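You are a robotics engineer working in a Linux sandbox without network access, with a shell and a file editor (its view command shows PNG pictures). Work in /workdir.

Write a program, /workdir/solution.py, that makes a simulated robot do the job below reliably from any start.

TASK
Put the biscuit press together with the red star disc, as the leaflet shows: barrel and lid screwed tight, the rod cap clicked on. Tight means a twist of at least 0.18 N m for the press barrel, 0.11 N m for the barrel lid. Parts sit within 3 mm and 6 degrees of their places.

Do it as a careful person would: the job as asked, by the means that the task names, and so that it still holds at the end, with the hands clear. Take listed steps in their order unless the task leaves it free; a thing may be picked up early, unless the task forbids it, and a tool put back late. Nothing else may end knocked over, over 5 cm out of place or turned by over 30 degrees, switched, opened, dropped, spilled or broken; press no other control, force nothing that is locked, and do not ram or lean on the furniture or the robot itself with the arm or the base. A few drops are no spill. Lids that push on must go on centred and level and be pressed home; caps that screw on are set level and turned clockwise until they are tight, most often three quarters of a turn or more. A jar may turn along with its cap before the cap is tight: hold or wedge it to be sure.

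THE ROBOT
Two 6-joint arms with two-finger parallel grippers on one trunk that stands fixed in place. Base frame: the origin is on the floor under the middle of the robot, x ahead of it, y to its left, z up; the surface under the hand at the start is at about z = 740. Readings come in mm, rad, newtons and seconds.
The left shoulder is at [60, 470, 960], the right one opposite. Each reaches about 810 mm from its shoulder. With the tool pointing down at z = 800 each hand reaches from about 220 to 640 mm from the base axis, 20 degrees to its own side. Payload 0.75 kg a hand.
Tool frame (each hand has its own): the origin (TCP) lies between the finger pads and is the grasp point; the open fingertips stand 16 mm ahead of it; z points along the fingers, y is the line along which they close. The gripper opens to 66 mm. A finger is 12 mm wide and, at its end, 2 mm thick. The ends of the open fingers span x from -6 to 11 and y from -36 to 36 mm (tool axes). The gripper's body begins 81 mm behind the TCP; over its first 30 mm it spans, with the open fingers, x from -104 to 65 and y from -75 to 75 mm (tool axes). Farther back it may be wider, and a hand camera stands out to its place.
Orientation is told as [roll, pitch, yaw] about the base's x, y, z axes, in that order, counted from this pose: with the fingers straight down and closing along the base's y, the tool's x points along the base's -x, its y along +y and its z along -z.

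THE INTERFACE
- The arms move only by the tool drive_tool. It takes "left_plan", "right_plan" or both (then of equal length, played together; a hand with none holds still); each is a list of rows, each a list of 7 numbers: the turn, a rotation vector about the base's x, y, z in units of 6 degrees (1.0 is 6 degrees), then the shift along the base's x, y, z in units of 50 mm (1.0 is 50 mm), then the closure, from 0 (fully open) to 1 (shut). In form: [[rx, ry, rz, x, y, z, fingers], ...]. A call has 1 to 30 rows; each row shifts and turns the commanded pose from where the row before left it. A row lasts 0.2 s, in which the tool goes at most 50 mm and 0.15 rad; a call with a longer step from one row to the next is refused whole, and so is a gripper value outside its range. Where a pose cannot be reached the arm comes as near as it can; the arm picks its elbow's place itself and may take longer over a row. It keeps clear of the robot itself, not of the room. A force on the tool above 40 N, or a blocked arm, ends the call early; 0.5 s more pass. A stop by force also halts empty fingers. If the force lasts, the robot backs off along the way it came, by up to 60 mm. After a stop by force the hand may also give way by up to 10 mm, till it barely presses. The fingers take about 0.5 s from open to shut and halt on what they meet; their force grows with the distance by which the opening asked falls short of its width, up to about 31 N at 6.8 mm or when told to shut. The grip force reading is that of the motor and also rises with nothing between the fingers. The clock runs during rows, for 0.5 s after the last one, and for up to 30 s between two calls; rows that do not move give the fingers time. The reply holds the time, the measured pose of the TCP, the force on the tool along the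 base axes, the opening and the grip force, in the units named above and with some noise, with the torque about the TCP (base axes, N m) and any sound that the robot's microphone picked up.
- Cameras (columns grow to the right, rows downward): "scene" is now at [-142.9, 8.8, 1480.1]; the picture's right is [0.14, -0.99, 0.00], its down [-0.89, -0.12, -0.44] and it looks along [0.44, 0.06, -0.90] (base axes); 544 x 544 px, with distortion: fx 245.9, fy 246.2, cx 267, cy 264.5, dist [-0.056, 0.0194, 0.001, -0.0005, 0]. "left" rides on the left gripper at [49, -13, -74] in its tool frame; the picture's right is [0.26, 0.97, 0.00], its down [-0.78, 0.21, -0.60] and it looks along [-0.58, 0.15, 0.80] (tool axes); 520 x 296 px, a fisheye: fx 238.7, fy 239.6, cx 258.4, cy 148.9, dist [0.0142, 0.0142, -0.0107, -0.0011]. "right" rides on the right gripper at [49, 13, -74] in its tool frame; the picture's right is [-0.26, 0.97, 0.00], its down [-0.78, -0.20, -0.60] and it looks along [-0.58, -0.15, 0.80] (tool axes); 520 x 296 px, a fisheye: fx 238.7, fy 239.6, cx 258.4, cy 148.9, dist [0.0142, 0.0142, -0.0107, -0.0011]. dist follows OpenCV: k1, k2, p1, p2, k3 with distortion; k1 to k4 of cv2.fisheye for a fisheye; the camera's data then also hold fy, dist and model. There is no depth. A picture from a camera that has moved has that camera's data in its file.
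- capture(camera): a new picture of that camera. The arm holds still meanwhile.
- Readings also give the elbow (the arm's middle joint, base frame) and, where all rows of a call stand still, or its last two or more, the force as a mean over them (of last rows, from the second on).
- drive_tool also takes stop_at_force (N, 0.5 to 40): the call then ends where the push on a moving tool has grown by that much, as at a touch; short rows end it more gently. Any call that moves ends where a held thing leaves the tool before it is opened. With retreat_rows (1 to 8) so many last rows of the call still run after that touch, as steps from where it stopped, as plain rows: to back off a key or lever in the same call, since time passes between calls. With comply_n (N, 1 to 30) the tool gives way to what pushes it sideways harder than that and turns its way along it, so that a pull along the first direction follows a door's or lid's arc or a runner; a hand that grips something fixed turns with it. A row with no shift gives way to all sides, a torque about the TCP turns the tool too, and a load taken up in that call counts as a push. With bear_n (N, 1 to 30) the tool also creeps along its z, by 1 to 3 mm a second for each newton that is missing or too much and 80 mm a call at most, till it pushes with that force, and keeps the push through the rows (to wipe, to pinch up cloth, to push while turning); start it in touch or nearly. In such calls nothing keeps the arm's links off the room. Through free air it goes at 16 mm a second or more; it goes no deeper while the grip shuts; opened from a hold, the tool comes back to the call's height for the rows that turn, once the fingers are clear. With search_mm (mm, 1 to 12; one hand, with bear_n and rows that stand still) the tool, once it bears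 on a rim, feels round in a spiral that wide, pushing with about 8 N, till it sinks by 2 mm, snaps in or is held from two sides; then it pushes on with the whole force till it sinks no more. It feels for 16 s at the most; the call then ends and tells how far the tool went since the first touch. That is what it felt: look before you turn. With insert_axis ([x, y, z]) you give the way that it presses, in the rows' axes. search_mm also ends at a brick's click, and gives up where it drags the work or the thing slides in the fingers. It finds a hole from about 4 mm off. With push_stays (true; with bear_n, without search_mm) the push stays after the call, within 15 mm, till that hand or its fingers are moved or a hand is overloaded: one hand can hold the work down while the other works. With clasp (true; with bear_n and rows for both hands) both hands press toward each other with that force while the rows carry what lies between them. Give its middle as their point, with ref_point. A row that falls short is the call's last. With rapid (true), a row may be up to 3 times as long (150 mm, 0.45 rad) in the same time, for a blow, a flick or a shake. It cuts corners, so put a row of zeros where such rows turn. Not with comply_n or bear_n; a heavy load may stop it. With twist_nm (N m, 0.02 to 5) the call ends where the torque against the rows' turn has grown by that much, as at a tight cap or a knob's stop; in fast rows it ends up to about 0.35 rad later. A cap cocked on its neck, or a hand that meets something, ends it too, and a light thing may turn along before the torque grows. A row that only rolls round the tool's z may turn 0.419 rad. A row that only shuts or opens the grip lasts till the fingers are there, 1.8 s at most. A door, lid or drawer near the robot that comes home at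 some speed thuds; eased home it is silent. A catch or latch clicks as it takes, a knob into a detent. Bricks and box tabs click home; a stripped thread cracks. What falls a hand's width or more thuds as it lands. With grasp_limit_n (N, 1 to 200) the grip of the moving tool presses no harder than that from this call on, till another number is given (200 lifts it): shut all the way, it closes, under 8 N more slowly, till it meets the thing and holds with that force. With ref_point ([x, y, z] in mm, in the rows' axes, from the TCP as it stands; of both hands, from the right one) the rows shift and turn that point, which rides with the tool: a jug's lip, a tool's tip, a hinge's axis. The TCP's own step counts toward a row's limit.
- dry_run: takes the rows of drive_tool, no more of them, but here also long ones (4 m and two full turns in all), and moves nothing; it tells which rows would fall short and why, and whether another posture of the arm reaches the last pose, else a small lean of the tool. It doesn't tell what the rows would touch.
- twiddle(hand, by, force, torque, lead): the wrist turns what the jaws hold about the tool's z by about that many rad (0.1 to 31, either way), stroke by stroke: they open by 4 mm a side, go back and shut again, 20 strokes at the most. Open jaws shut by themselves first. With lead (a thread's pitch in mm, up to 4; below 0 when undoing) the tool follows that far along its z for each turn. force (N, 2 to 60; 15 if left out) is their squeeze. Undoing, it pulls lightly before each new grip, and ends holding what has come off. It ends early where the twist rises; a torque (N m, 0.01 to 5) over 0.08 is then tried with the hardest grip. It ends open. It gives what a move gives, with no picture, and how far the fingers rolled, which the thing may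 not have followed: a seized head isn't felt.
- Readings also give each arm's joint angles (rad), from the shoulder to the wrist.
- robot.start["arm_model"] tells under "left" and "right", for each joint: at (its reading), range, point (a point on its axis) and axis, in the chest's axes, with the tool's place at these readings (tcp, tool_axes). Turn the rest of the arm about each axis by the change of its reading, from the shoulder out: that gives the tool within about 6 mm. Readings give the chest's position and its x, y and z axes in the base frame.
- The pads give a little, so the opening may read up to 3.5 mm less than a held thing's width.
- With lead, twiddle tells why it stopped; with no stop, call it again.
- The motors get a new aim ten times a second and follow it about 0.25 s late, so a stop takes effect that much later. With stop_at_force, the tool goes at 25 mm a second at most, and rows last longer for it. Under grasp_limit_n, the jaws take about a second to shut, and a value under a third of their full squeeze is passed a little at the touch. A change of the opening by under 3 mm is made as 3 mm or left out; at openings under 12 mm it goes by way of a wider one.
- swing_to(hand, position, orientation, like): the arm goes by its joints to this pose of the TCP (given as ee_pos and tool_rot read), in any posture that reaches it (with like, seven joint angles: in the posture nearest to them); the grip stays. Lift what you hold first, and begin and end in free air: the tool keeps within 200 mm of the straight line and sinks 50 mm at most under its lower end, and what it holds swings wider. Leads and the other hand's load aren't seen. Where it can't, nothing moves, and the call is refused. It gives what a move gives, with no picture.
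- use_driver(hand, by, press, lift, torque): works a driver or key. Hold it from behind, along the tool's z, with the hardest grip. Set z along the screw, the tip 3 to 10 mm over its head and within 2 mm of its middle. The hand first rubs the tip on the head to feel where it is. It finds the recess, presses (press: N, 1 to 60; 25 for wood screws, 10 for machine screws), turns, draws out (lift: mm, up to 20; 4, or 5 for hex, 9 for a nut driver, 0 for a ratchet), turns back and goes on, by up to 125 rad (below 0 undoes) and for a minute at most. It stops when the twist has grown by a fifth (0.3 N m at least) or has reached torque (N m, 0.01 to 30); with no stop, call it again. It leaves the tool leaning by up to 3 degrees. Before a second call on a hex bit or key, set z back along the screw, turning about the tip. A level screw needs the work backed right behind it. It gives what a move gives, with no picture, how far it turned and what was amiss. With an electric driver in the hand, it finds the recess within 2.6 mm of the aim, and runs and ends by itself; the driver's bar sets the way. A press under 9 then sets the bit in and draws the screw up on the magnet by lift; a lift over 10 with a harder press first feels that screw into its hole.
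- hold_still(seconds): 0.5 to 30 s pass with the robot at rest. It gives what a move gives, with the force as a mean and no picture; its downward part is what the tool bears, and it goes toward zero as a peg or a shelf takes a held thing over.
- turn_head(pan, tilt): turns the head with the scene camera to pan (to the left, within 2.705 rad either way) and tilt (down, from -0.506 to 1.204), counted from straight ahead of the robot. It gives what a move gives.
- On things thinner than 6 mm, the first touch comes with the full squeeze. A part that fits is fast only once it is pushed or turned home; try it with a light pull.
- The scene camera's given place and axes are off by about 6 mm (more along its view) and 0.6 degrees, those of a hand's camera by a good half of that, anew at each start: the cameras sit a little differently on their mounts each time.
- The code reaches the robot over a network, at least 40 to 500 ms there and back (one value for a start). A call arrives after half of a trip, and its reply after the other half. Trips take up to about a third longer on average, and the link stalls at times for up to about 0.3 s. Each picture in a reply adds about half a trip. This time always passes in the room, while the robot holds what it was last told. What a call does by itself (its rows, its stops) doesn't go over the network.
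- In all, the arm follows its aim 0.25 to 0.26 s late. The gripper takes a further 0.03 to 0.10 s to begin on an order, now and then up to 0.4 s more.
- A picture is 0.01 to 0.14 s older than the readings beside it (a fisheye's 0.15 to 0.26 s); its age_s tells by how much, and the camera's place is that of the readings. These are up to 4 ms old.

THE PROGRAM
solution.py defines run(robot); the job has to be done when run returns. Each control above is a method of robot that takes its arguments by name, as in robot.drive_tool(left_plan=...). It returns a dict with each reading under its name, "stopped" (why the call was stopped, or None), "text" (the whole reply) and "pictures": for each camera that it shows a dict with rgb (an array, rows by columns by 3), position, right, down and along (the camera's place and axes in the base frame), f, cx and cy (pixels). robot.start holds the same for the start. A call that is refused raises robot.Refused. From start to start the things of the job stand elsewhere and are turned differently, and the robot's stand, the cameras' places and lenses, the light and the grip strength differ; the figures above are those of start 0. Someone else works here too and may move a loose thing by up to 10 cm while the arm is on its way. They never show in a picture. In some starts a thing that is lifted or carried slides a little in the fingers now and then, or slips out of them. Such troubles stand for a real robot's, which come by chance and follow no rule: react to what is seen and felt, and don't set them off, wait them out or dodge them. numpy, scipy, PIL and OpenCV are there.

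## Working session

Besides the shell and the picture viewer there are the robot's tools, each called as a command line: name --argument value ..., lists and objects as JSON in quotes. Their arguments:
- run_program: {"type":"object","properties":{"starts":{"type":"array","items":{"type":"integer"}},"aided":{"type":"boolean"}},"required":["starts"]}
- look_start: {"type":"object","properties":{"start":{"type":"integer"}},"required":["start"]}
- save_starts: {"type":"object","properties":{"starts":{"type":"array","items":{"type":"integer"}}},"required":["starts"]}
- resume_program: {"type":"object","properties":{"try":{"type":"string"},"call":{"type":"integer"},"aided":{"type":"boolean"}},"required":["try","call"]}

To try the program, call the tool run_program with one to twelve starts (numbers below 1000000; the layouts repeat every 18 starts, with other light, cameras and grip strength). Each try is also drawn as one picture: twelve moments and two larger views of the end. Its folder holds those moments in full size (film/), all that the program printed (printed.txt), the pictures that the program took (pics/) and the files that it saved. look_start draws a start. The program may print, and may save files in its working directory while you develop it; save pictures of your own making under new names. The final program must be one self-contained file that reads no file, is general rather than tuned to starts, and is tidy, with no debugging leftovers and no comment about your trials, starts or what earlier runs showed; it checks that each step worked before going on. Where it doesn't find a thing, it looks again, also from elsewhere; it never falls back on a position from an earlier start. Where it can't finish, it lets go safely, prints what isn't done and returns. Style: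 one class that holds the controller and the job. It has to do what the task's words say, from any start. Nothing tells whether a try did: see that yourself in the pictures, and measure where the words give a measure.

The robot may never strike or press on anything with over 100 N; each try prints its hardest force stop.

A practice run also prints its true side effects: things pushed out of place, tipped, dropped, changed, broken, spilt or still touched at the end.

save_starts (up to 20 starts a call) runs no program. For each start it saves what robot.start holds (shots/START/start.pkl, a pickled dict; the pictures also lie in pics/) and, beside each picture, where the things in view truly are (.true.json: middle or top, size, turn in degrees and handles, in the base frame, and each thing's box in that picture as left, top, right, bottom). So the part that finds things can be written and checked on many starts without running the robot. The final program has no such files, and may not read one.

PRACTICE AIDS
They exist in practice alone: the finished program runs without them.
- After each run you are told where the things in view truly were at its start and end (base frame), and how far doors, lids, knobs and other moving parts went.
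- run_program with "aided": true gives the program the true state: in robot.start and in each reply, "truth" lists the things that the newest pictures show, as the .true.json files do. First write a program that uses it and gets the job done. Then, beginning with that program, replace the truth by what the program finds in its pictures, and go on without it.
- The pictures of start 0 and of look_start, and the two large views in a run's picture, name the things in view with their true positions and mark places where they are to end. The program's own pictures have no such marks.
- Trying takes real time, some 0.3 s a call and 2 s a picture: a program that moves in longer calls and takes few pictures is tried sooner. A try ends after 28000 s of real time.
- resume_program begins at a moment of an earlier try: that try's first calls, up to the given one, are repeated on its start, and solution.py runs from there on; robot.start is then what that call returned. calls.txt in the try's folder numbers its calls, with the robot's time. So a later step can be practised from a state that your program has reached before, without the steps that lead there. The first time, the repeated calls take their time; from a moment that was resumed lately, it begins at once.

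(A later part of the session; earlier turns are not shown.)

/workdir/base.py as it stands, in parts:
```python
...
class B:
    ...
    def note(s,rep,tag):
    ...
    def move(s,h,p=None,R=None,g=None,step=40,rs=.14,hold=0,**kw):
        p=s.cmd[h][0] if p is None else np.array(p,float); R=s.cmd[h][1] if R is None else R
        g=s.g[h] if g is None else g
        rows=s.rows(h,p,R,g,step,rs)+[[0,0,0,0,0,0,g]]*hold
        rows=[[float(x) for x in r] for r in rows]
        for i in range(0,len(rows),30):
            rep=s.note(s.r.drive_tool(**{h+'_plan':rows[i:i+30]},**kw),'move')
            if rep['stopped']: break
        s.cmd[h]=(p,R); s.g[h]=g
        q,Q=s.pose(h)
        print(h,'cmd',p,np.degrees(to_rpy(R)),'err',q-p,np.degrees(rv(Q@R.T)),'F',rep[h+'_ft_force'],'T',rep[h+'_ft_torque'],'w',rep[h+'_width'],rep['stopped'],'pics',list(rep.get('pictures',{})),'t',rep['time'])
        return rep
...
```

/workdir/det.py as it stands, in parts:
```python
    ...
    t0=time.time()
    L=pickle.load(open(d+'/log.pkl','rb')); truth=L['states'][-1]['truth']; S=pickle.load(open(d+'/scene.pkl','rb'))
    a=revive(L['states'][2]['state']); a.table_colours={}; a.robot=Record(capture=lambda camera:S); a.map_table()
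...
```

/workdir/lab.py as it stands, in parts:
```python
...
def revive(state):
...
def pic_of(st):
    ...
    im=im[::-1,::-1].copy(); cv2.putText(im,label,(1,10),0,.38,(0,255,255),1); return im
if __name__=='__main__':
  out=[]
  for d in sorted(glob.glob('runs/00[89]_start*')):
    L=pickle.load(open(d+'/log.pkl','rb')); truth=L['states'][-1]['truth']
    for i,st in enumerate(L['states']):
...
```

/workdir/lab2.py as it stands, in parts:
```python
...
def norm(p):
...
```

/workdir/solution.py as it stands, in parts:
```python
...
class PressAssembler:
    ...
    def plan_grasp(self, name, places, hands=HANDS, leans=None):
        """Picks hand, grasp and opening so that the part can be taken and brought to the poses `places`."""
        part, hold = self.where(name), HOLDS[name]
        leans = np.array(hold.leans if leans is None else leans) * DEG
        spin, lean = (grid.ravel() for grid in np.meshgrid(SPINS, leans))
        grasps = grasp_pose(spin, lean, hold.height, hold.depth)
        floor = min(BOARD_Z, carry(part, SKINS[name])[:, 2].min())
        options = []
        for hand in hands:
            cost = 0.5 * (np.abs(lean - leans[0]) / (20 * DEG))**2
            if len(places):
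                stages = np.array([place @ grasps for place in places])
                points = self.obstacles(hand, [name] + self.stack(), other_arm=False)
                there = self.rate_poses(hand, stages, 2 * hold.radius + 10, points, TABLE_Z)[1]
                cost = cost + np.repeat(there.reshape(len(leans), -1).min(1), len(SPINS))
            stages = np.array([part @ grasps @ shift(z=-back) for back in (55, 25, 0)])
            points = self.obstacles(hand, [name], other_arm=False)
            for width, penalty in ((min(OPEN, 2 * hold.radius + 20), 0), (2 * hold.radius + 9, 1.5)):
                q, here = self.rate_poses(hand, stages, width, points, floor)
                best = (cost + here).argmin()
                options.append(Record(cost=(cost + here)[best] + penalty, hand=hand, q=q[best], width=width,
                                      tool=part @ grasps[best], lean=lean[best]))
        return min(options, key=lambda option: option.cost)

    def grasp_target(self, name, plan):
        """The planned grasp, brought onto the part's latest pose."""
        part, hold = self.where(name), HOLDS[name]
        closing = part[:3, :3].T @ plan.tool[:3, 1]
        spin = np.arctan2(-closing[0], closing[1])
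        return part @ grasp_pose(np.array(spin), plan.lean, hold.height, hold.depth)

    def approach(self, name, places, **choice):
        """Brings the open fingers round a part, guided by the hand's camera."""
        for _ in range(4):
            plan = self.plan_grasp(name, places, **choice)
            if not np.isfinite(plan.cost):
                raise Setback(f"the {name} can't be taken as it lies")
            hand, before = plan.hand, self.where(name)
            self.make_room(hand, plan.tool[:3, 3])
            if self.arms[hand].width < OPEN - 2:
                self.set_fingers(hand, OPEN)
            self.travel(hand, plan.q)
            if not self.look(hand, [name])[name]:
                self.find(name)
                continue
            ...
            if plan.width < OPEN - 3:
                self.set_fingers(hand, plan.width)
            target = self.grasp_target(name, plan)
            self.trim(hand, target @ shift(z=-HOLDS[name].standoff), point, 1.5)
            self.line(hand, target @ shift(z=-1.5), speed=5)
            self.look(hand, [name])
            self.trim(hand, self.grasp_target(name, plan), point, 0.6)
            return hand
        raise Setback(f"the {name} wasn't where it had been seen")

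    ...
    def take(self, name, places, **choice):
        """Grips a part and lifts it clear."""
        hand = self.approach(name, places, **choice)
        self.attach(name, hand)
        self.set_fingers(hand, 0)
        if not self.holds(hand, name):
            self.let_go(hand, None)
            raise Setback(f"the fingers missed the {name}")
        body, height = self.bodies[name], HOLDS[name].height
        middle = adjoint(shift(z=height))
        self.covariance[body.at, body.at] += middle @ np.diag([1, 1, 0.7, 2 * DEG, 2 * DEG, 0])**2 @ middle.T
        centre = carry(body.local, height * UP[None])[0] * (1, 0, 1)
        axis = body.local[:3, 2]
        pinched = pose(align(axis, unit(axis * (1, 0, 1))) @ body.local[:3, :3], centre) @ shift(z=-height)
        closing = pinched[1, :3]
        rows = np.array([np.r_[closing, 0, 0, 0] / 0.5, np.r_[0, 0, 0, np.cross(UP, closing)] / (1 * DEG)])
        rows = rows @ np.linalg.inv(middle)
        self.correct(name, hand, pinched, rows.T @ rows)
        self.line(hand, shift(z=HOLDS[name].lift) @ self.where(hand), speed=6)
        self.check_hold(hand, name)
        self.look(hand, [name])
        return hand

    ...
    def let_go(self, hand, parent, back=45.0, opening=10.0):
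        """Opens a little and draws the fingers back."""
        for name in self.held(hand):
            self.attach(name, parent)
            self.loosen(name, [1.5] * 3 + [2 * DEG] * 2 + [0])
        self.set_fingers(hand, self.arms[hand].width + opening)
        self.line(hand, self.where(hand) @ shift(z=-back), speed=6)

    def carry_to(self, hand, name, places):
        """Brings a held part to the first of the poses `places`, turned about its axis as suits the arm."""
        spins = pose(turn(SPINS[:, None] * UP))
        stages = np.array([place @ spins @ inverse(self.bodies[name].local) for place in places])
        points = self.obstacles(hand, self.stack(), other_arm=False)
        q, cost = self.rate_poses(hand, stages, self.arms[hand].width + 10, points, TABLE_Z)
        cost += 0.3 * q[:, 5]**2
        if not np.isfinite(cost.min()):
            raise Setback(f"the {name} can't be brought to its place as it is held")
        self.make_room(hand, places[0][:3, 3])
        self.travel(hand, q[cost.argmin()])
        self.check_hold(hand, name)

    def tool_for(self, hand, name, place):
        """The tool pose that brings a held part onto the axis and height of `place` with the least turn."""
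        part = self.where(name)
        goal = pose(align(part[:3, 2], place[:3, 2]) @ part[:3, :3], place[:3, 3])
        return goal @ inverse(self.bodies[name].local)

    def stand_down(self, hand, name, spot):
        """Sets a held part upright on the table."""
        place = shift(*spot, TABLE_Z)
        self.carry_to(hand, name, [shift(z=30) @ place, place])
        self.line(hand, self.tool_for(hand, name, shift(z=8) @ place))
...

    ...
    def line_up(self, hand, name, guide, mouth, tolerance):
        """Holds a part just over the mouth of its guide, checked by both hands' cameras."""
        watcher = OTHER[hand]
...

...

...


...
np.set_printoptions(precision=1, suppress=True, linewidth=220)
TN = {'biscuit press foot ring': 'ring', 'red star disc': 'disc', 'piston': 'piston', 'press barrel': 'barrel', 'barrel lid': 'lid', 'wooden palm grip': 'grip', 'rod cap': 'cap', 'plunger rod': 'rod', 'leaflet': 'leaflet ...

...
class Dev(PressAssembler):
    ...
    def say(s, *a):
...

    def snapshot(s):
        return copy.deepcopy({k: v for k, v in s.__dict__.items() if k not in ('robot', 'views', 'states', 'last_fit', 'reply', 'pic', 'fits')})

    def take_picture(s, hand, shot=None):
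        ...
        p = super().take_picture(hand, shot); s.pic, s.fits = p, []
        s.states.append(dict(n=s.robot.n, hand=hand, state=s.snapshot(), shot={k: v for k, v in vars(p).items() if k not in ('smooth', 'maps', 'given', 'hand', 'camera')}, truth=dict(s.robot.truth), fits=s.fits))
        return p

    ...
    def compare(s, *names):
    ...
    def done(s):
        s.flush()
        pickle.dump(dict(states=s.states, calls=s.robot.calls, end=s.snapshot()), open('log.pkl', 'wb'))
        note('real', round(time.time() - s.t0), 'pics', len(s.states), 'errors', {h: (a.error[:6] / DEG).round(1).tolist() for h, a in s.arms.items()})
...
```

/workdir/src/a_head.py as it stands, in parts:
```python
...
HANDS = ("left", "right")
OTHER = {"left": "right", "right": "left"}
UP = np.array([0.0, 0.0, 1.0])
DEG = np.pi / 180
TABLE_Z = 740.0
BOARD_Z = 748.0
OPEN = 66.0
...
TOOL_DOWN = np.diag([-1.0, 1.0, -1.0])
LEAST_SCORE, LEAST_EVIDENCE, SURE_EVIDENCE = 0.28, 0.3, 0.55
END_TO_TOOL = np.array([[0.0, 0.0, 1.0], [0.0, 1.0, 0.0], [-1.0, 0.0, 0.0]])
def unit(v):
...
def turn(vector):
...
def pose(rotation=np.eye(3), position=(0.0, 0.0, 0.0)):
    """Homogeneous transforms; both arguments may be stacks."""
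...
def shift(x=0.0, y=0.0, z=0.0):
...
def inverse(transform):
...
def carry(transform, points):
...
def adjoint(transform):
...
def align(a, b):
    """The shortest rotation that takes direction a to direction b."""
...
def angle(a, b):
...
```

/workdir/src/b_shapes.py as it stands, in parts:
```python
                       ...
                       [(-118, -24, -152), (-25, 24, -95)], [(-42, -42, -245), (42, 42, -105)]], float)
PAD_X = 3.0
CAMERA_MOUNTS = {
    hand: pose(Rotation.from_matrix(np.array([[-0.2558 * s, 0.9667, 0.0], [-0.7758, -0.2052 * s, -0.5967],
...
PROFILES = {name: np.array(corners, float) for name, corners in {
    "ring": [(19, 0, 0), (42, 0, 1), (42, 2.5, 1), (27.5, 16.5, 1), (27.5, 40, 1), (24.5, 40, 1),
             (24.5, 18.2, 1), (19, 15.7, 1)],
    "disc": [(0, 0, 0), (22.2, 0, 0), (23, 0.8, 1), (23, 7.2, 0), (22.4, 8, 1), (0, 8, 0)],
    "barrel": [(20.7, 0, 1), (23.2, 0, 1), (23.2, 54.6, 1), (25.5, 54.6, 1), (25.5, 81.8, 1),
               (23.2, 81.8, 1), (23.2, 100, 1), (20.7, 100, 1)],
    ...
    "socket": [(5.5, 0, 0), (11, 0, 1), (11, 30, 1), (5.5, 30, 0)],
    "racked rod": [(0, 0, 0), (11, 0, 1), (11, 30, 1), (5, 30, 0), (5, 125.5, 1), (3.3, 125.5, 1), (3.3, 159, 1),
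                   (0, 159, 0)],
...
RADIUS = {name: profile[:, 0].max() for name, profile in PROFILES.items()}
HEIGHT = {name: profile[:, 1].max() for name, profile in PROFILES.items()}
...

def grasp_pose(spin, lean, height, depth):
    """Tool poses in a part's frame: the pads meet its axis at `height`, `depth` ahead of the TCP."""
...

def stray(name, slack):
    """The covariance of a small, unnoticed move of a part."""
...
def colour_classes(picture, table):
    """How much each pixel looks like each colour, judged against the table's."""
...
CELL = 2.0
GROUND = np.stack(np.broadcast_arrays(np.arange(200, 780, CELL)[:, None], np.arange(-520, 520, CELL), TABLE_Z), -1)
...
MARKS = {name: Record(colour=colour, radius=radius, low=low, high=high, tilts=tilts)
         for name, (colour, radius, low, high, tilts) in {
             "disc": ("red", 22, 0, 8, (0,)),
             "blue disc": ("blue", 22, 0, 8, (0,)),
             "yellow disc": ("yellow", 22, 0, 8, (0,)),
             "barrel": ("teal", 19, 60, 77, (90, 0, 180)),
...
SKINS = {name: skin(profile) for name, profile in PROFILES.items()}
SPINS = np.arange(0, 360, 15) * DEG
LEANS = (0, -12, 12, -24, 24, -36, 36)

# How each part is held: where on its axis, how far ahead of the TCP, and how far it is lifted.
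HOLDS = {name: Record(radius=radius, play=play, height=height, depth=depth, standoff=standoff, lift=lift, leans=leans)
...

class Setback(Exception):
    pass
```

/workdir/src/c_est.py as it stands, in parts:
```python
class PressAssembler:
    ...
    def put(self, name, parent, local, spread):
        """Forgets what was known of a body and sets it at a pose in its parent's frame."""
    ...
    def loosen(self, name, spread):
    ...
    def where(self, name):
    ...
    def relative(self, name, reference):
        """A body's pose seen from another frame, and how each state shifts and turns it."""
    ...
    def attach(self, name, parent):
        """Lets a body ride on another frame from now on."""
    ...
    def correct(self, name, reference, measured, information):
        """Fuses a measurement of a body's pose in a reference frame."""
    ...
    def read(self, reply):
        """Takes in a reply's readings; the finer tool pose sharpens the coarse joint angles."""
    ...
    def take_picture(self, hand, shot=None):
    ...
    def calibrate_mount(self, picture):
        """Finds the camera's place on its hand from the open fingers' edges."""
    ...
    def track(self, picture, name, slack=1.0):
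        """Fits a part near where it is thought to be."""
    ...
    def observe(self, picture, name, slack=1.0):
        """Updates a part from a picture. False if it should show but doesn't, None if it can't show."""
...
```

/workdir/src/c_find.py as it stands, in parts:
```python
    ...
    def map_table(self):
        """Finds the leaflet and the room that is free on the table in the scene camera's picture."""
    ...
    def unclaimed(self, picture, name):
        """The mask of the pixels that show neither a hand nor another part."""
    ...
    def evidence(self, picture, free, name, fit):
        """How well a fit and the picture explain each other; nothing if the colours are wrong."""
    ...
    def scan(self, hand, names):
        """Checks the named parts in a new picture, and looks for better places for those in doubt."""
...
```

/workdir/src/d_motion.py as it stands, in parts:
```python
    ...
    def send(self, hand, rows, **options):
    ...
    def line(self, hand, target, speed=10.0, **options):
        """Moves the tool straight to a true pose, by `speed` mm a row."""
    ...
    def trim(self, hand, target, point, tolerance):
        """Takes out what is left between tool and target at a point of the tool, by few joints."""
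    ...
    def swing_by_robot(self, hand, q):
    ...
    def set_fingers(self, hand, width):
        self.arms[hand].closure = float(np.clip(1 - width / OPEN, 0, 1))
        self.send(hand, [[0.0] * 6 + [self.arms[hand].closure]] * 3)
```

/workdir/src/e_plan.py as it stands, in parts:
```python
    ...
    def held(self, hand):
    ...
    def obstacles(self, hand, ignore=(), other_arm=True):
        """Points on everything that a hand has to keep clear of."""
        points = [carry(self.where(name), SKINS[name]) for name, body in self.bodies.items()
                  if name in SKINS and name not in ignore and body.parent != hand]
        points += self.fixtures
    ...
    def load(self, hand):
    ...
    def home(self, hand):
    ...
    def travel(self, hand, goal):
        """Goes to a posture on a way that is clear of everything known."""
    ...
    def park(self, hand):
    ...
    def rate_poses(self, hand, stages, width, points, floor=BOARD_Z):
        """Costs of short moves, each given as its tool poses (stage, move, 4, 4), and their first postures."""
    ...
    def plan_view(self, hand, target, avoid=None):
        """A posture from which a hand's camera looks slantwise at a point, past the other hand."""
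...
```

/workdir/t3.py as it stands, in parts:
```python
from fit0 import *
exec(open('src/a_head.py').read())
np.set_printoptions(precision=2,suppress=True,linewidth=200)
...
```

```bash
cd /workdir; python3 - <<'EOF'
s=open('src/a_head.py').read()
s=s.replace("0.28, 0.3, 0.55","0.28, 0.3, 0.5")
open('src/a_head.py','w').write(s)
s=open('src/b_shapes.py').read()
old=s[s.index('def grasp_pose'):s.index('def stray')]
s=s.replace(old,'''def grasp_pose(hold, spin, lean):
    """Tool poses in a part's frame for a way of holding it."""
    spin, lean = np.broadcast_arrays(spin, lean)
    rotation = turn(spin[..., None] * UP) @ TOOL_DOWN @ turn(lean[..., None] * (0, 1, 0))
    return pose(rotation, hold.height * UP) @ shift(*-hold.point)


''').replace("PAD_X = 3.0\n","")
old=s[s.index('# How each part is held'):s.index('class Setback')]
s=s.replace(old,'''# The ways of holding the parts: the pads meet a radius at a height on the axis, at a point of the tool.
HOLDS = {name: Record(radius=radius, height=height, point=np.array(point, float), standoff=standoff, lift=lift,
                      leans=leans)
         for name, (radius, height, point, standoff, lift, leans) in {
             "ring": (27.5, 32, (3, 0, 6), 24, 25, LEANS + (-48, 48)),
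             "disc": (23, 6, (3.5, 0, 14.5), 12, 25, (0, -8, 8)),
             "barrel": (25.5, 64, (3, 0, 7), 40, 35, (-60, 60, -50, 50, -72, 72, -85, 85)),
             "barrel top": (25.5, 76, (0, 0, 0), 46, 0, (0,)),
             "piston": (11, 31, (3, 0, 9), 22, 30, LEANS),
             "rod": (5, 112, (3, 0, 6), 30, 45, LEANS),
             "lid": (27.5, 14, (2, 0, 9), 20, 25, LEANS),
             "lid top": (27.5, 12, (0, 0, 4), 28, 0, (0,)),
             "grip": (23, 14, (3, 0, 9), 24, 25, LEANS),
             "cap": (10, 10, (3, 0, 11), 18, 25, LEANS),
         }.items()}
SURVEY = ((300, 230, -6), (340, 230, 14), (300, 70, 0), (370, 340, 12), (380, 80, 20), (300, 340, -10),
          (270, 140, -18), (430, 220, 28))


''')
open('src/b_shapes.py','w').write(s)
s=open('src/c_find.py').read()
s+='''
    def overviews(self):
        """Brings the hands in turn to poses from which they overlook the table."""
        for x, y, lean in SURVEY:
            for hand in HANDS:
                side = np.sign(self.arms[hand].shoulder[1])
                tool = pose(turn([0, -lean * DEG, 0]) @ TOOL_DOWN, (x, y * side, 1000))
                q, cost = self.rate_poses(hand, tool[None, None], OPEN, self.obstacles(hand, other_arm=False))
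                if np.isfinite(cost[0]) and not self.held(hand):
                    self.make_room(hand, tool[:3, 3])
                    self.set_fingers(hand, OPEN)
                    self.travel(hand, q[0])
                    yield hand

    def survey(self):
        """Calibrates the cameras, maps the table and finds every part."""
        for hand in HANDS:
            self.calibrate_mount(self.take_picture(hand, self.robot.start["pictures"][hand]))
            self.swing_by_robot(hand, self.home(hand))
        self.map_table()
        for count, hand in enumerate(self.overviews()):
            self.scan(hand, MARKS)
            if count >= 3 and all(name in self.bodies for name in MARKS):
                break
        if "racked rod" in self.bodies:
            self.bodies["rod"] = self.bodies.pop("racked rod")
            self.put("socket", "rod", np.eye(4), [0.3] * 3 + [0.5 * DEG] * 2 + [1e-3])

    def find(self, name):
        """Looks again for a part that isn't where it was thought to be."""
        self.bodies.pop(name, None)
        for hand in self.overviews():
            self.scan(hand, [name])
            if name in self.bodies and self.bodies[name].evidence > 0.42:
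                return
        if name not in self.bodies:
            raise Setback(f"the {name} can't be found")

    def free_spot(self, radius, cost, ignore=()):
        """The spot of least cost among those with bare table all round."""
        bare = self.bare_table.copy()
        for name in self.bodies.keys() & PROFILES.keys():
            middle = carry(self.where(name), UP[None] * HEIGHT[name] / 2)[0]
            reach = np.linalg.norm((GROUND - middle)[..., :2], axis=-1) - np.hypot(RADIUS[name], HEIGHT[name] / 2)
            bare = bare | (reach < 35) & (self.bare_table.any()) if name in ignore else bare & (reach > 0)
        room = CELL * cv2.distanceTransform(np.pad(bare, 1).astype(np.uint8), cv2.DIST_L2, 5)[1:-1, 1:-1]
        cost = cost + 3 * np.maximum(radius + 30 - room, 0) + 20 * np.maximum(radius + 12 - room, 0)
        return GROUND.reshape(-1, 3)[cost.argmin()]
'''
open('src/c_find.py','w').write(s)
s=open('src/d_motion.py').read()
s=s.replace('''        self.arms[hand].closure = float(np.clip(1 - width / OPEN, 0, 1))
        self.send(hand, [[0.0] * 6 + [self.arms[hand].closure]] * 3)
''','''        arm, closure = self.arms[hand], float(np.clip(1 - width / OPEN, 0, 1))
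        if closure != arm.closure:
            arm.closure = closure
            self.send(hand, [[0.0] * 6 + [closure]] * 3)
''')
open('src/d_motion.py','w').write(s)
s=open('src/e_plan.py').read()
s=s.replace("if name in SKINS and name not in ignore and body.parent != hand]","if name in SKINS and name not in ignore and body.parent != hand]")
open('src/e_plan.py','w').write(s)
EOF
cat > src/f_job.py <<'EOF'

    # ---- Handling

    def look(self, hand, names, slack=1.0):
        picture = self.take_picture(hand)
        return {name: self.observe(picture, name, slack) for name in names}

    def stack(self):
        return ["ring"] + [name for name, body in self.bodies.items() if body.parent == "ring"]

    def plan_grasp(self, name, hold, places):
        """Picks hand, grasp and opening so that the part can be taken and brought to the poses `places`."""
        part, leans = self.where(name), np.array(hold.leans) * DEG
        spin, lean = (grid.ravel() for grid in np.meshgrid(SPINS, leans))
        grasps = grasp_pose(hold, spin, lean)
        floor = min(BOARD_Z, carry(part, SKINS[name])[:, 2].min())
        options = []
        for hand in HANDS:
            cost = 0.5 * ((np.abs(lean) - abs(leans[0])) / (20 * DEG))**2
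            if len(places):
                stages = np.array([place @ grasps for place in places])
                points = self.obstacles(hand, [name] + self.stack(), other_arm=False)
                there = self.rate_poses(hand, stages, 2 * hold.radius + 10, points, TABLE_Z)[1]
                cost = cost + np.repeat(there.reshape(len(leans), -1).min(1), len(SPINS))
            stages = np.array([part @ grasps @ shift(z=-back) for back in (hold.standoff + 30, hold.standoff, 0)])
            points = self.obstacles(hand, [name], other_arm=False)
            for width, penalty in ((min(OPEN, 2 * hold.radius + 20), 0), (2 * hold.radius + 9, 1.5)):
                q, here = self.rate_poses(hand, stages, width, points, floor)
                best = (cost + here).argmin()
                options.append(Record(cost=(cost + here)[best] + penalty, hand=hand, q=q[best], width=width,
                                      tool=part @ grasps[best], lean=lean[best], hold=hold))
        return min(options, key=lambda option: option.cost)

    def grasp_target(self, name, plan):
        """The planned grasp, brought onto the part's latest pose."""
        part = self.where(name)
        closing = part[:3, :3].T @ plan.tool[:3, 1]
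        return part @ grasp_pose(plan.hold, np.array(np.arctan2(-closing[0], closing[1])), plan.lean)

    def recognise(self, hand, name):
        """Looks at a part from near; one that may lie in several ways is tried in all of them."""
        picture = self.take_picture(hand)
        if self.bodies[name].parent is None and name in MARKS and len(MARKS[name].tilts) > 1:
            picture.classes = colour_classes(picture, self.table_colours[hand])
            tracked = self.evidence(picture, self.unclaimed(picture, name), name, self.track(picture, name))
            if self.detect(picture, name, max(tracked + 0.03, LEAST_EVIDENCE)):
                return True
        return self.observe(picture, name)

    def approach(self, name, hold, places):
        """Brings the open fingers round a part, guided by the hand's camera."""
        for _ in range(5):
            plan = self.plan_grasp(name, hold, places)
            if not np.isfinite(plan.cost):
                raise Setback(f"the {name} can't be taken as it lies")
            hand, before = plan.hand, self.where(name)
            self.make_room(hand, plan.tool[:3, 3])
            self.set_fingers(hand, OPEN)
            self.travel(hand, plan.q)
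            if not self.recognise(hand, name):
                self.find(name)
                continue
            now = self.where(name)
            if np.linalg.norm((now - before)[:3, 3]) > 20 or angle(now[:3, 2], before[:3, 2]) > 9 * DEG:
                continue
            self.line(hand, self.grasp_target(name, plan) @ shift(z=-hold.standoff))
            if not self.look(hand, [name])[name]:
                self.line(hand, self.where(hand) @ shift(z=-30))
                self.find(name)
                continue
            self.set_fingers(hand, plan.width)
            target = self.grasp_target(name, plan)
            self.trim(hand, target @ shift(z=-hold.standoff), hold.point, 1.5)
            self.line(hand, target @ shift(z=-1.5), speed=5)
            self.look(hand, [name])
            self.trim(hand, self.grasp_target(name, plan), hold.point, 0.6)
            return hand
        raise Setback(f"the {name} wasn't where it had been seen")

    def make_room(self, hand, point):
        other = OTHER[hand]
        if np.linalg.norm((self.where(other)[:3, 3] - point)[:2]) < 330:
            self.park(other)

    def grip(self, hand, name, hold):
        """Shuts the fingers on a part, which they draw to their middle."""
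        for other, body in self.bodies.items():
            if body.parent == name:
                self.attach(other, None)
        self.attach(name, hand)
        self.arms[hand].hold = hold
        self.set_fingers(hand, 0)
        self.check_hold(hand, name)
        body, middle = self.bodies[name], adjoint(shift(z=hold.height))
        self.covariance[body.at, body.at] += middle @ np.diag([1, 1, 0.7, 2 * DEG, 2 * DEG, 0])**2 @ middle.T
        centre = carry(body.local, hold.height * UP[None])[0] * (1, 0, 1)
        axis = body.local[:3, 2]
        pinched = pose(align(axis, unit(axis * (1, 0, 1))) @ body.local[:3, :3], centre) @ shift(z=-hold.height)
        closing = pinched[1, :3]
        rows = np.array([np.r_[closing, 0, 0, 0] / 0.5, np.r_[0, 0, 0, np.cross(UP, closing)] / (1 * DEG)])
        rows = rows @ np.linalg.inv(middle)
        self.correct(name, hand, pinched, rows.T @ rows)

    def take(self, name, places):
        """Grips a part and lifts it clear."""
        hold = HOLDS[name]
        hand = self.approach(name, hold, places)
        self.grip(hand, name, hold)
        self.line(hand, shift(z=hold.lift) @ self.where(hand), speed=6)
        self.check_hold(hand, name)
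        self.look(hand, [name])
        return hand

    def check_hold(self, hand, name):
        if abs(self.arms[hand].width - 2 * self.arms[hand].hold.radius + 1.5) > 3.5:
            self.let_go(hand, None)
            raise Setback(f"the fingers don't hold the {name}")

    def let_go(self, hand, parent, back=45.0, opening=10.0):
        """Opens a little and draws the fingers back."""
        for name in self.held(hand):
            self.attach(name, parent)
            self.loosen(name, [1.5] * 3 + [2 * DEG] * 2 + [0])
        self.set_fingers(hand, self.arms[hand].width + opening)
        self.line(hand, self.where(hand) @ shift(z=-back), speed=6)

    def carry_to(self, hand, name, places):
        """Brings a held part to the first of the poses `places`, turned about its axis as suits the arm."""
        spins = pose(turn(SPINS[:, None] * UP))
        stages = np.array([place @ spins @ inverse(self.bodies[name].local) for place in places])
        points = self.obstacles(hand, self.stack(), other_arm=False)
        q, cost = self.rate_poses(hand, stages, self.arms[hand].width + 10, points, TABLE_Z)
        cost += 0.3 * q[:, 5]**2
        if not np.isfinite(cost.min()):
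            raise Setback(f"the {name} can't be brought to its place as it is held")
        self.make_room(hand, places[0][:3, 3])
        self.travel(hand, q[cost.argmin()])
        self.check_hold(hand, name)

    def tool_for(self, hand, name, place):
        """The tool pose that brings a held part onto the axis and height of `place` with the least turn."""
        part = self.where(name)
        goal = pose(align(part[:3, 2], place[:3, 2]) @ part[:3, :3], place[:3, 3])
        return goal @ inverse(self.bodies[name].local)

    def stand_down(self, hand, name, spot):
        """Sets a held part upright on the table."""
        place = shift(*spot)
        self.carry_to(hand, name, [shift(z=30) @ place, place])
        self.line(hand, self.tool_for(hand, name, shift(z=8) @ place))
        self.trim(hand, self.tool_for(hand, name, shift(z=8) @ place), self.bodies[name].local[:3, 3], 1.0)
        self.line(hand, self.tool_for(hand, name, shift(z=-4) @ place), speed=2.5, touching=True)
        self.let_go(hand, None)
        self.look(hand, [name])
        part = self.where(name)
        upright = pose(align(part[:3, 2], UP) @ part[:3, :3], (*part[:2, 3], TABLE_Z))
        self.correct(name, None, upright, np.diag([0, 0, 1 / 0.3, 1 / (0.2 * DEG), 1 / (0.2 * DEG), 0])**2)

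    def level(self, height, guide="ring"):
        """The pose on a guide's axis at a height above the ring's foot."""
        axis = self.where(guide)
        return axis @ shift(z=(carry(self.where("ring"), height * UP[None])[0] - axis[:3, 3]) @ axis[:3, 2])

    def height_of(self, name):
        return self.relative(name, "ring")[0][2, 3]

    def line_up(self, hand, name, guide, mouth, tolerance):
        """Holds a part just over the mouth of its guide, checked by both hands' cameras."""
        watcher = OTHER[hand]
        names = [*self.stack(), name]
        self.set_fingers(watcher, OPEN)
        self.travel(watcher, self.plan_view(watcher, self.level(mouth, guide)[:3, 3]))
        for rise in (12, 3, 3, 3, 3, 3):
            self.look(watcher, names)
            self.look(hand, names)
            self.check_hold(hand, name)
            miss = inverse(self.level(mouth + rise, guide)) @ self.where(name)
            self.trace('miss', rise, miss[:3, 3], angle(miss[:3, 2], UP) / DEG)
            if (rise < 5 and np.linalg.norm(miss[:2, 3]) < tolerance and abs(miss[2, 3]) < 2
                    and miss[2, 2] > np.cos(1.5 * DEG)):
                break
            target = self.tool_for(hand, name, self.level(mouth + rise, guide))
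            if abs(miss[2, 3]) > 3:
                self.line(hand, shift(z=1) @ target, speed=4)
            self.trim(hand, target, self.bodies[name].local[:3, 3], tolerance * 0.6 if rise < 5 else 1.0)

    def lower(self, hand, name, guide, height):
        """Lowers a held part along its guide; the soft arm stops where it is held up."""
        self.line(hand, self.tool_for(hand, name, self.level(height, guide)), speed=3, touching=True)
        self.trace('lowered', name, height, self.relative(name, "ring")[0][:3, 3], self.reply[hand + "_ft_force"])
        return self.height_of(name)

    def bring(self, name, guide, mouth, seat, tolerance):
        """Fetches a part and lines it up over its place."""
        places = [self.level(mouth + 20, guide), self.level(seat, guide)]
        hand = self.take(name, places)
        self.carry_to(hand, name, places)
        self.line_up(hand, name, guide, mouth, tolerance)
        return hand

    def place_ring(self):
        """Stands the ring where both hands reach well above it."""
        reach = np.max([np.linalg.norm((GROUND - arm.shoulder)[..., :2], axis=-1) for arm in self.arms.values()], 0)
        site = self.free_spot(RADIUS["ring"], reach, ["ring"])
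        self.trace('site', site)
        self.stand_down(self.take("ring", [shift(*site + 30 * UP), shift(*site)]), "ring", site)
EOF
python3 - <<'EOF'
s=open('/workdir/src/x_dev.py').read()
s=s.replace("'yellow round disc': 'yellow', 'blue flower disc': 'blue'","'yellow round disc': 'yellow disc', 'blue flower disc': 'blue disc'")
s=s.replace('''    def snapshot(s):''','''    trace = say

    def plan_grasp(s, name, hold, places):
        p = super().plan_grasp(name, hold, places); s.say('plan', name, p.hand, f'cost {p.cost:.1f} lean {p.lean / DEG:.0f} w {p.width}', p.q); return p

    def grip(s, hand, name, hold):
        d = s.relative(name, hand)[0]
        s.say('grip', name, 'at', carry(d, hold.height * UP[None])[0] - hold.point, 'axis', d[:3, 2] / DEG)
        try: super().grip(hand, name, hold)
        finally: s.say('   width', s.arms[hand].width, s.reply[hand + '_grasp_force'])

    def detect(s, picture, name, least=LEAST_EVIDENCE):
        r = super().detect(picture, name, least)
        if r:
            s.fits.append((name, r, s.last_fit, np.zeros(6))); s.say('detected', name, '%.2f' % s.bodies[name].evidence, s.where(name)[:3, 3], 'tilt %.0f' % (angle(s.where(name)[:3, 2], UP) / DEG))
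        return r

    def snapshot(s):''')
s=s.replace("'given', 'hand', 'camera')","'given', 'hand', 'camera', 'edges', 'classes')")
s=s.replace("'reply', 'pic', 'fits')","'reply', 'pic', 'fits', 'bare_table', 'open_ground', 'fixtures')")
s=s.replace("end=s.snapshot())","end=s.snapshot(), maps=(s.bare_table, s.open_ground, s.fixtures))")
open('/workdir/src/x_dev.py','w').write(s)
EOF
cat > e3.py <<'EOF'


def run(robot):
    a = Dev(robot)
    try:
        a.survey()
        a.compare(*[n for n in a.bodies if n in PROFILES and n != 'socket'])
        a.place_ring()
        a.compare('ring')
        h = a.bring('disc', 'ring', 40, 37, 0.8)
        a.lower(h, 'disc', 'ring', 35)
        a.let_go(h, 'ring', 25, 6)
        a.put('disc', 'ring', shift(z=17.5), [.7, .7, 2, DEG, DEG, 1e-3])
        a.look(h, a.stack()); a.look(OTHER[h], a.stack()); a.compare('ring', 'disc')
        h = a.bring('barrel', 'ring', 40, 26, 0.8)
        a.lower(h, 'barrel', 'ring', 22)
        a.look(OTHER[h], a.stack() + ['barrel']); a.compare('ring', 'barrel')
        a.let_go(h, 'ring')
        a.look(h, a.stack()); a.look(OTHER[h], a.stack()); a.compare('ring', 'disc', 'barrel')
    except Exception:
        note(traceback.format_exc())
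    a.done()
EOF
./mk.sh e3.py; cat > off.py <<'EOF'
exec(open('lab.py').read().split("if __name__")[0])
for d in sorted(glob.glob('runs/00[89]_start*'))[int(sys.argv[1])::int(sys.argv[2])]:
    L=pickle.load(open(d+'/log.pkl','rb')); truth=L['states'][-1]['truth']; S=pickle.load(open(d+'/scene.pkl','rb'))
    a=revive(L['states'][2]['state']); a.table_colours={}; a.robot=Record(capture=lambda camera:S); a.map_table()
    for i in (2,5,3,6):
        st=L['states'][i]; p=pic_of(st)
        for h in HANDS: a.arms[h].q=st['state']['arms'][h].q
        a.take_picture=lambda h:p; a.scan(p.hand,MARKS)
    del a.take_picture, a.robot
    a.bodies["rod"] = a.bodies.pop("racked rod"); a.put("socket", "rod", np.eye(4), [0.3] * 3 + [0.5 * DEG] * 2 + [1e-3])
    for n,t in truth.items():
        if n in PROFILES and n not in a.bodies: a.put(n,None,shift(*t['centre'])@shift(z=-HEIGHT[n]/2),[1]*6)
    pickle.dump(a.__dict__,open(f'v/surv{int(d[-2:])-18}.pkl','wb'))
EOF
(python3 off.py 0 2 & python3 off.py 1 2; wait)
cat > plans.py <<'EOF'
exec(open('lab.py').read().split("if __name__")[0])
for k in range(int(sys.argv[1]),18,2):
    a=revive(pickle.load(open(f'v/surv{k}.pkl','rb'))); t0=time.time()
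    reach = np.max([np.linalg.norm((GROUND - arm.shoulder)[..., :2], axis=-1) for arm in a.arms.values()], 0)
    site=a.free_spot(42,reach,['ring']); line=f'{k} {site[:2]}'
    for n,m,s in (('ring',10,0),('disc',40,37),('barrel',40,26),('piston',126,100),('rod',126,36),('lid',195,110),('grip',195,161),('cap',195,185)):
        p=a.plan_grasp(n,HOLDS[n],[shift(*site+(m+20)*UP),shift(*site+s*UP)])
        line+=f" | {n[:4]} {p.hand[0]} {p.cost:.1f} {p.lean/DEG:.0f}"+('n' if p.width==2*HOLDS[n].radius+9 else '')
        if n=='ring': a.put(n,None,shift(*site),[1]*6)
        else:
            if n=='rod': a.attach('socket',None)
            a.put(n,'ring',shift(z=s),[1]*6)
    print(line,round(time.time()-t0))
EOF
(python3 plans.py 0 > d0.txt 2>&1 & python3 plans.py 1 > d1.txt 2>&1; wait); cat d0.txt d1.txt | sort -n
```

```text
0 [300.  28.] | ring l 0.1 0 | disc l 0.3 0 | barr l 0.8 -72 | pist l 1.3 24 | rod r 0.7 -12 | lid r 0.6 -12 | grip r 0.8 12 | cap r 0.9 12 7
1 [298.   0.] | ring l 0.1 0 | disc l 0.3 0 | barr l 0.5 60 | pist l 0.3 -12 | rod r 0.2 -12 | lid l 1.5 -24 | grip r 0.6 12 | cap r 0.9 -12 7
2 [370.   0.] | ring r 1.0 -24 | disc l 0.4 -8 | barr l 0.7 -60 | pist l 1.0 -24 | rod r 0.8 -24 | lid r 1.1 -24 | grip r 0.9 12 | cap r 1.2 -24 5
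3 [296.   0.] | ring r 0.2 0 | disc l 0.3 0 | barr l 0.5 -60 | pist l 0.1 0 | rod r 0.3 -12 | lid r 0.8 -12 | grip r 0.6 -12 | cap r 0.8 -12 7
4 [314.   0.] | ring l 0.2 0 | disc l 0.2 0 | barr l 1.0 60 | pist l 0.3 0 | rod r 0.3 -12 | lid r 1.6 -24 | grip r 0.5 -12 | cap r 0.7 -12 6
5 [292.   0.] | ring l 0.4 -12 | disc l 0.3 0 | barr l 0.6 -60 | pist l 0.1 0 | rod r 0.2 -12 | lid r 1.1 12 | grip r 0.6 -12 | cap r 0.8 -12 7
6 [298.   0.] | ring r 0.1 0 | disc l 0.4 0 | barr l inf -60 | pist l 0.1 0 | rod r 0.2 -12 | lid l 1.5 -24 | grip r 0.7 12 | cap r 0.7 -12 7
7 [300.   0.] | ring l 0.1 0 | disc l 0.2 0 | barr l 1.6 -60 | pist l 0.2 0 | rod r 0.3 -12 | lid r 0.6 -12 | grip r 0.5 -12 | cap r 0.6 -12 6
8 [284.   0.] | ring l 0.1 0 | disc l 0.2 0 | barr l 0.4 -60 | pist l 0.2 0 | rod r 0.3 -12 | lid l 1.2 12 | grip r 0.7 12 | cap l inf 0 6
9 [296.   0.] | ring l 0.1 0 | disc l 0.3 0 | barr l 0.6 60 | pist l 1.5 24 | rod r 0.3 -12 | lid r 0.6 -12 | grip r 0.6 12 | cap r 0.9 -12 6
10 [298.   0.] | ring l 1.1 -24 | disc l 0.3 0 | barr l 0.9 -72 | pist l 0.9 -24 | rod r 0.2 -12 | lid r 1.0 -24 | grip r 2.1 24 | cap r 0.8 -12 5
11 [292.   0.] | ring l 0.1 0 | disc l 0.3 0 | barr l 0.5 -60 | pist l 0.3 0 | rod r 0.3 -12 | lid r 0.6 -12 | grip r 0.6 -12 | cap l inf 0 7
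12 [290.  20.] | ring l 0.1 0 | disc l 0.3 0 | barr l 0.8 60 | pist l 0.1 0 | rod r 0.4 -12 | lid r 1.0 12 | grip r 0.5 -12 | cap r 0.9 -12 7
13 [314.   0.] | ring r 0.2 0 | disc l 0.3 0 | barr l 0.4 60 | pist l 0.3 -12 | rod r 0.3 -12 | lid r 0.6 -12 | grip r 0.7 -12 | cap r 0.6 -12 7
14 [292.   0.] | ring l 0.1 0 | disc l 0.3 0 | barr l 0.4 -60 | pist l 0.1 0 | rod r 0.3 -12 | lid r 0.6 -12 | grip r 3.1 36 | cap r 0.9 -12 7
15 [288.   0.] | ring l 0.3 -12 | disc l 0.2 0 | barr l 0.5 -60 | pist l 0.1 0 | rod r 0.3 -12 | lid r 0.6 -12 | grip r 0.6 12 | cap r 0.8 -12 7
16 [314.   0.] | ring l 0.1 0 | disc l 0.3 0 | barr l inf -60 | pist l 0.3 0 | rod r 0.3 -12 | lid r 0.6 -12 | grip r 0.6 -12 | cap r 0.8 -12 7
17 [310.   0.] | ring l 0.1 0 | disc l 0.2 0 | barr l 0.5 60 | pist l 0.3 -12 | rod r 0.3 -12 | lid r 0.5 -12 | grip r 0.6 -12 | cap r 0.8 -12 7
```

run_program --starts '[37,39,48]' --aided true

```text
start 37: the program ran to its end; ended at 325 s after 126 calls; force stops 0; side effects: none; picture: runs/010_start37/film.png
truly, at the start (base frame, mm): biscuit press foot ring middle [440.0, 84.0, 760.0], turned -27.0 degrees; red star disc middle [390.0, 290.0, 760.0], turned -90.0 degrees; piston middle [492.0, 175.0, 764.0], turned 115.0 degrees; plunger rod middle [509.0, -228.0, 827.0], turned -91.0 degrees; wooden palm grip middle [381.0, -171.0, 760.0], turned -9.0 degrees; press barrel middle [564.0, 334.0, 772.0], turned -50.0 degrees; barrel lid middle [556.0, 88.0, 750.0], turned 164.0 degrees; rod cap middle [452.0, -242.0, 756.0], turned -6.0 degrees; yellow round disc middle [390.0, 225.0, 760.0], turned -90.0 degrees; blue flower disc middle [390.0, 355.0, 760.0], turned -90.0 degrees; parts board middle [450.0, 290.0, 748.0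], turned -90.0 degrees; parts board middle [455.0, -172.0, 759.0], turned -91.0 degrees; leaflet middle [710.0, 70.0, 873.0], turned -90.0 degrees
truly, at the end (base frame, mm): biscuit press foot ring middle [296.0, -7.0, 760.0], turned -87.0 degrees; red star disc middle [296.0, -6.0, 764.0], turned -121.0 degrees; piston middle [492.0, 175.0, 764.0], turned 115.0 degrees; plunger rod middle [509.0, -228.0, 827.0], turned -91.0 degrees; wooden palm grip middle [381.0, -171.0, 760.0], turned -9.0 degrees; press barrel middle [673.0, 334.0, 765.0], turned -70.0 degrees; barrel lid middle [556.0, 88.0, 750.0], turned 164.0 degrees; rod cap middle [452.0, -242.0, 756.0], turned -6.0 degrees; yellow round disc middle [390.0, 225.0, 760.0], turned -90.0 degrees; parts board middle [450.0, 290.0, 748.0], turned -90.0 degrees; parts board middle [455.0, -172.0, 759.0], turned -91.0 degrees; blue flower disc middle [390.0, 355.0, 760.0], turned -90.0 degrees; leaflet middle [715.0, 69.0, 873.0], turned -92.0 degrees

start 39: the program ran to its end; ended at 113 s after 53 calls; force stops 0; side effects: press star is still touched; picture: runs/010_start39/film.png
truly, at the start (base frame, mm): biscuit press foot ring middle [360.0, -16.0, 760.0], turned -42.0 degrees; red star disc middle [289.0, 249.0, 760.0], turned -87.0 degrees; piston middle [397.0, 174.0, 767.0], turned 94.0 degrees; plunger rod middle [413.0, -266.0, 827.0], turned -87.0 degrees; wooden palm grip middle [467.0, -305.0, 760.0], turned -109.0 degrees; press barrel middle [483.0, 379.0, 765.0], turned -79.0 degrees; barrel lid middle [459.0, -153.0, 758.0], turned 4.0 degrees; rod cap middle [381.0, -150.0, 756.0], turned 159.0 degrees; yellow round disc middle [293.0, 184.0, 760.0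], turned -87.0 degrees; parts board middle [355.0, -214.0, 759.0], turned -87.0 degrees; parts board middle [349.0, 253.0, 748.0], turned -87.0 degrees; leaflet middle [610.0, 20.0, 873.0], turned -90.0 degrees; blue flower disc middle [286.0, 314.0, 760.0], turned -87.0 degrees
truly, at the end (base frame, mm): biscuit press foot ring middle [270.0, 3.0, 760.0], turned 18.0 degrees; red star disc middle [271.0, -1.0, 799.0], turned -120.0 degrees; piston middle [397.0, 174.0, 767.0], turned 94.0 degrees; plunger rod middle [413.0, -266.0, 827.0], turned -87.0 degrees; wooden palm grip middle [467.0, -305.0, 760.0], turned -109.0 degrees; press barrel middle [483.0, 379.0, 765.0], turned -79.0 degrees; barrel lid middle [459.0, -153.0, 758.0], turned 4.0 degrees; rod cap middle [381.0, -150.0, 756.0], turned 159.0 degrees; yellow round disc middle [293.0, 184.0, 760.0], turned -87.0 degrees; parts board middle [355.0, -214.0, 759.0], turned -87.0 degrees; parts board middle [349.0, 253.0, 748.0], turned -87.0 degrees; blue flower disc middle [286.0, 314.0, 760.0], turned -87.0 degrees; leaflet middle [610.0, 20.0, 873.0], turned -90.0 degrees

start 48: the program ran to its end; ended at 120 s after 52 calls; force stops 0; side effects: press star is still touched; picture: runs/010_start48/film.png
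truly, at the start (base frame, mm): biscuit press foot ring middle [319.0, 87.0, 760.0], turned 72.0 degrees; red star disc middle [299.0, 293.0, 760.0], turned -87.0 degrees; piston middle [462.0, 384.0, 767.0], turned 87.0 degrees; plunger rod middle [400.0, -210.0, 827.0], turned -89.0 degrees; wooden palm grip middle [359.0, -243.0, 760.0], turned 179.0 degrees; press barrel middle [386.0, 281.0, 773.0], turned 4.0 degrees; barrel lid middle [434.0, -80.0, 758.0], turned -62.0 degrees; rod cap middle [321.0, -154.0, 756.0], turned -174.0 degrees; yellow round disc middle [303.0, 228.0, 760.0], turned -87.0 degrees; parts board middle [359.0, 296.0, 748.0], turned -87.0 degrees; parts board middle [344.0, -156.0, 759.0], turned -89.0 degrees; blue flower disc middle [295.0, 358.0, 760.0], turned -87.0 degrees; leaflet middle [592.0, 44.0, 873.0], turned -90.0 degrees
truly, at the end (base frame, mm): biscuit press foot ring middle [292.0, 15.0, 760.0], turned 13.0 degrees; red star disc middle [291.0, 17.0, 799.0], turned -117.0 degrees; piston middle [462.0, 384.0, 767.0], turned 87.0 degrees; plunger rod middle [400.0, -210.0, 827.0], turned -89.0 degrees; wooden palm grip middle [359.0, -243.0, 760.0], turned 179.0 degrees; press barrel middle [386.0, 281.0, 773.0], turned 4.0 degrees; barrel lid middle [434.0, -80.0, 758.0], turned -62.0 degrees; rod cap middle [321.0, -154.0, 756.0], turned -174.0 degrees; parts board middle [344.0, -156.0, 759.0], turned -89.0 degrees; yellow round disc middle [303.0, 228.0, 760.0], turned -87.0 degrees; leaflet middle [592.0, 44.0, 873.0], turned -90.0 degrees; parts board middle [359.0, 296.0, 748.0], turned -87.0 degrees; blue flower disc middle [295.0, 358.0, 760.0], turned -87.0 degrees
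```

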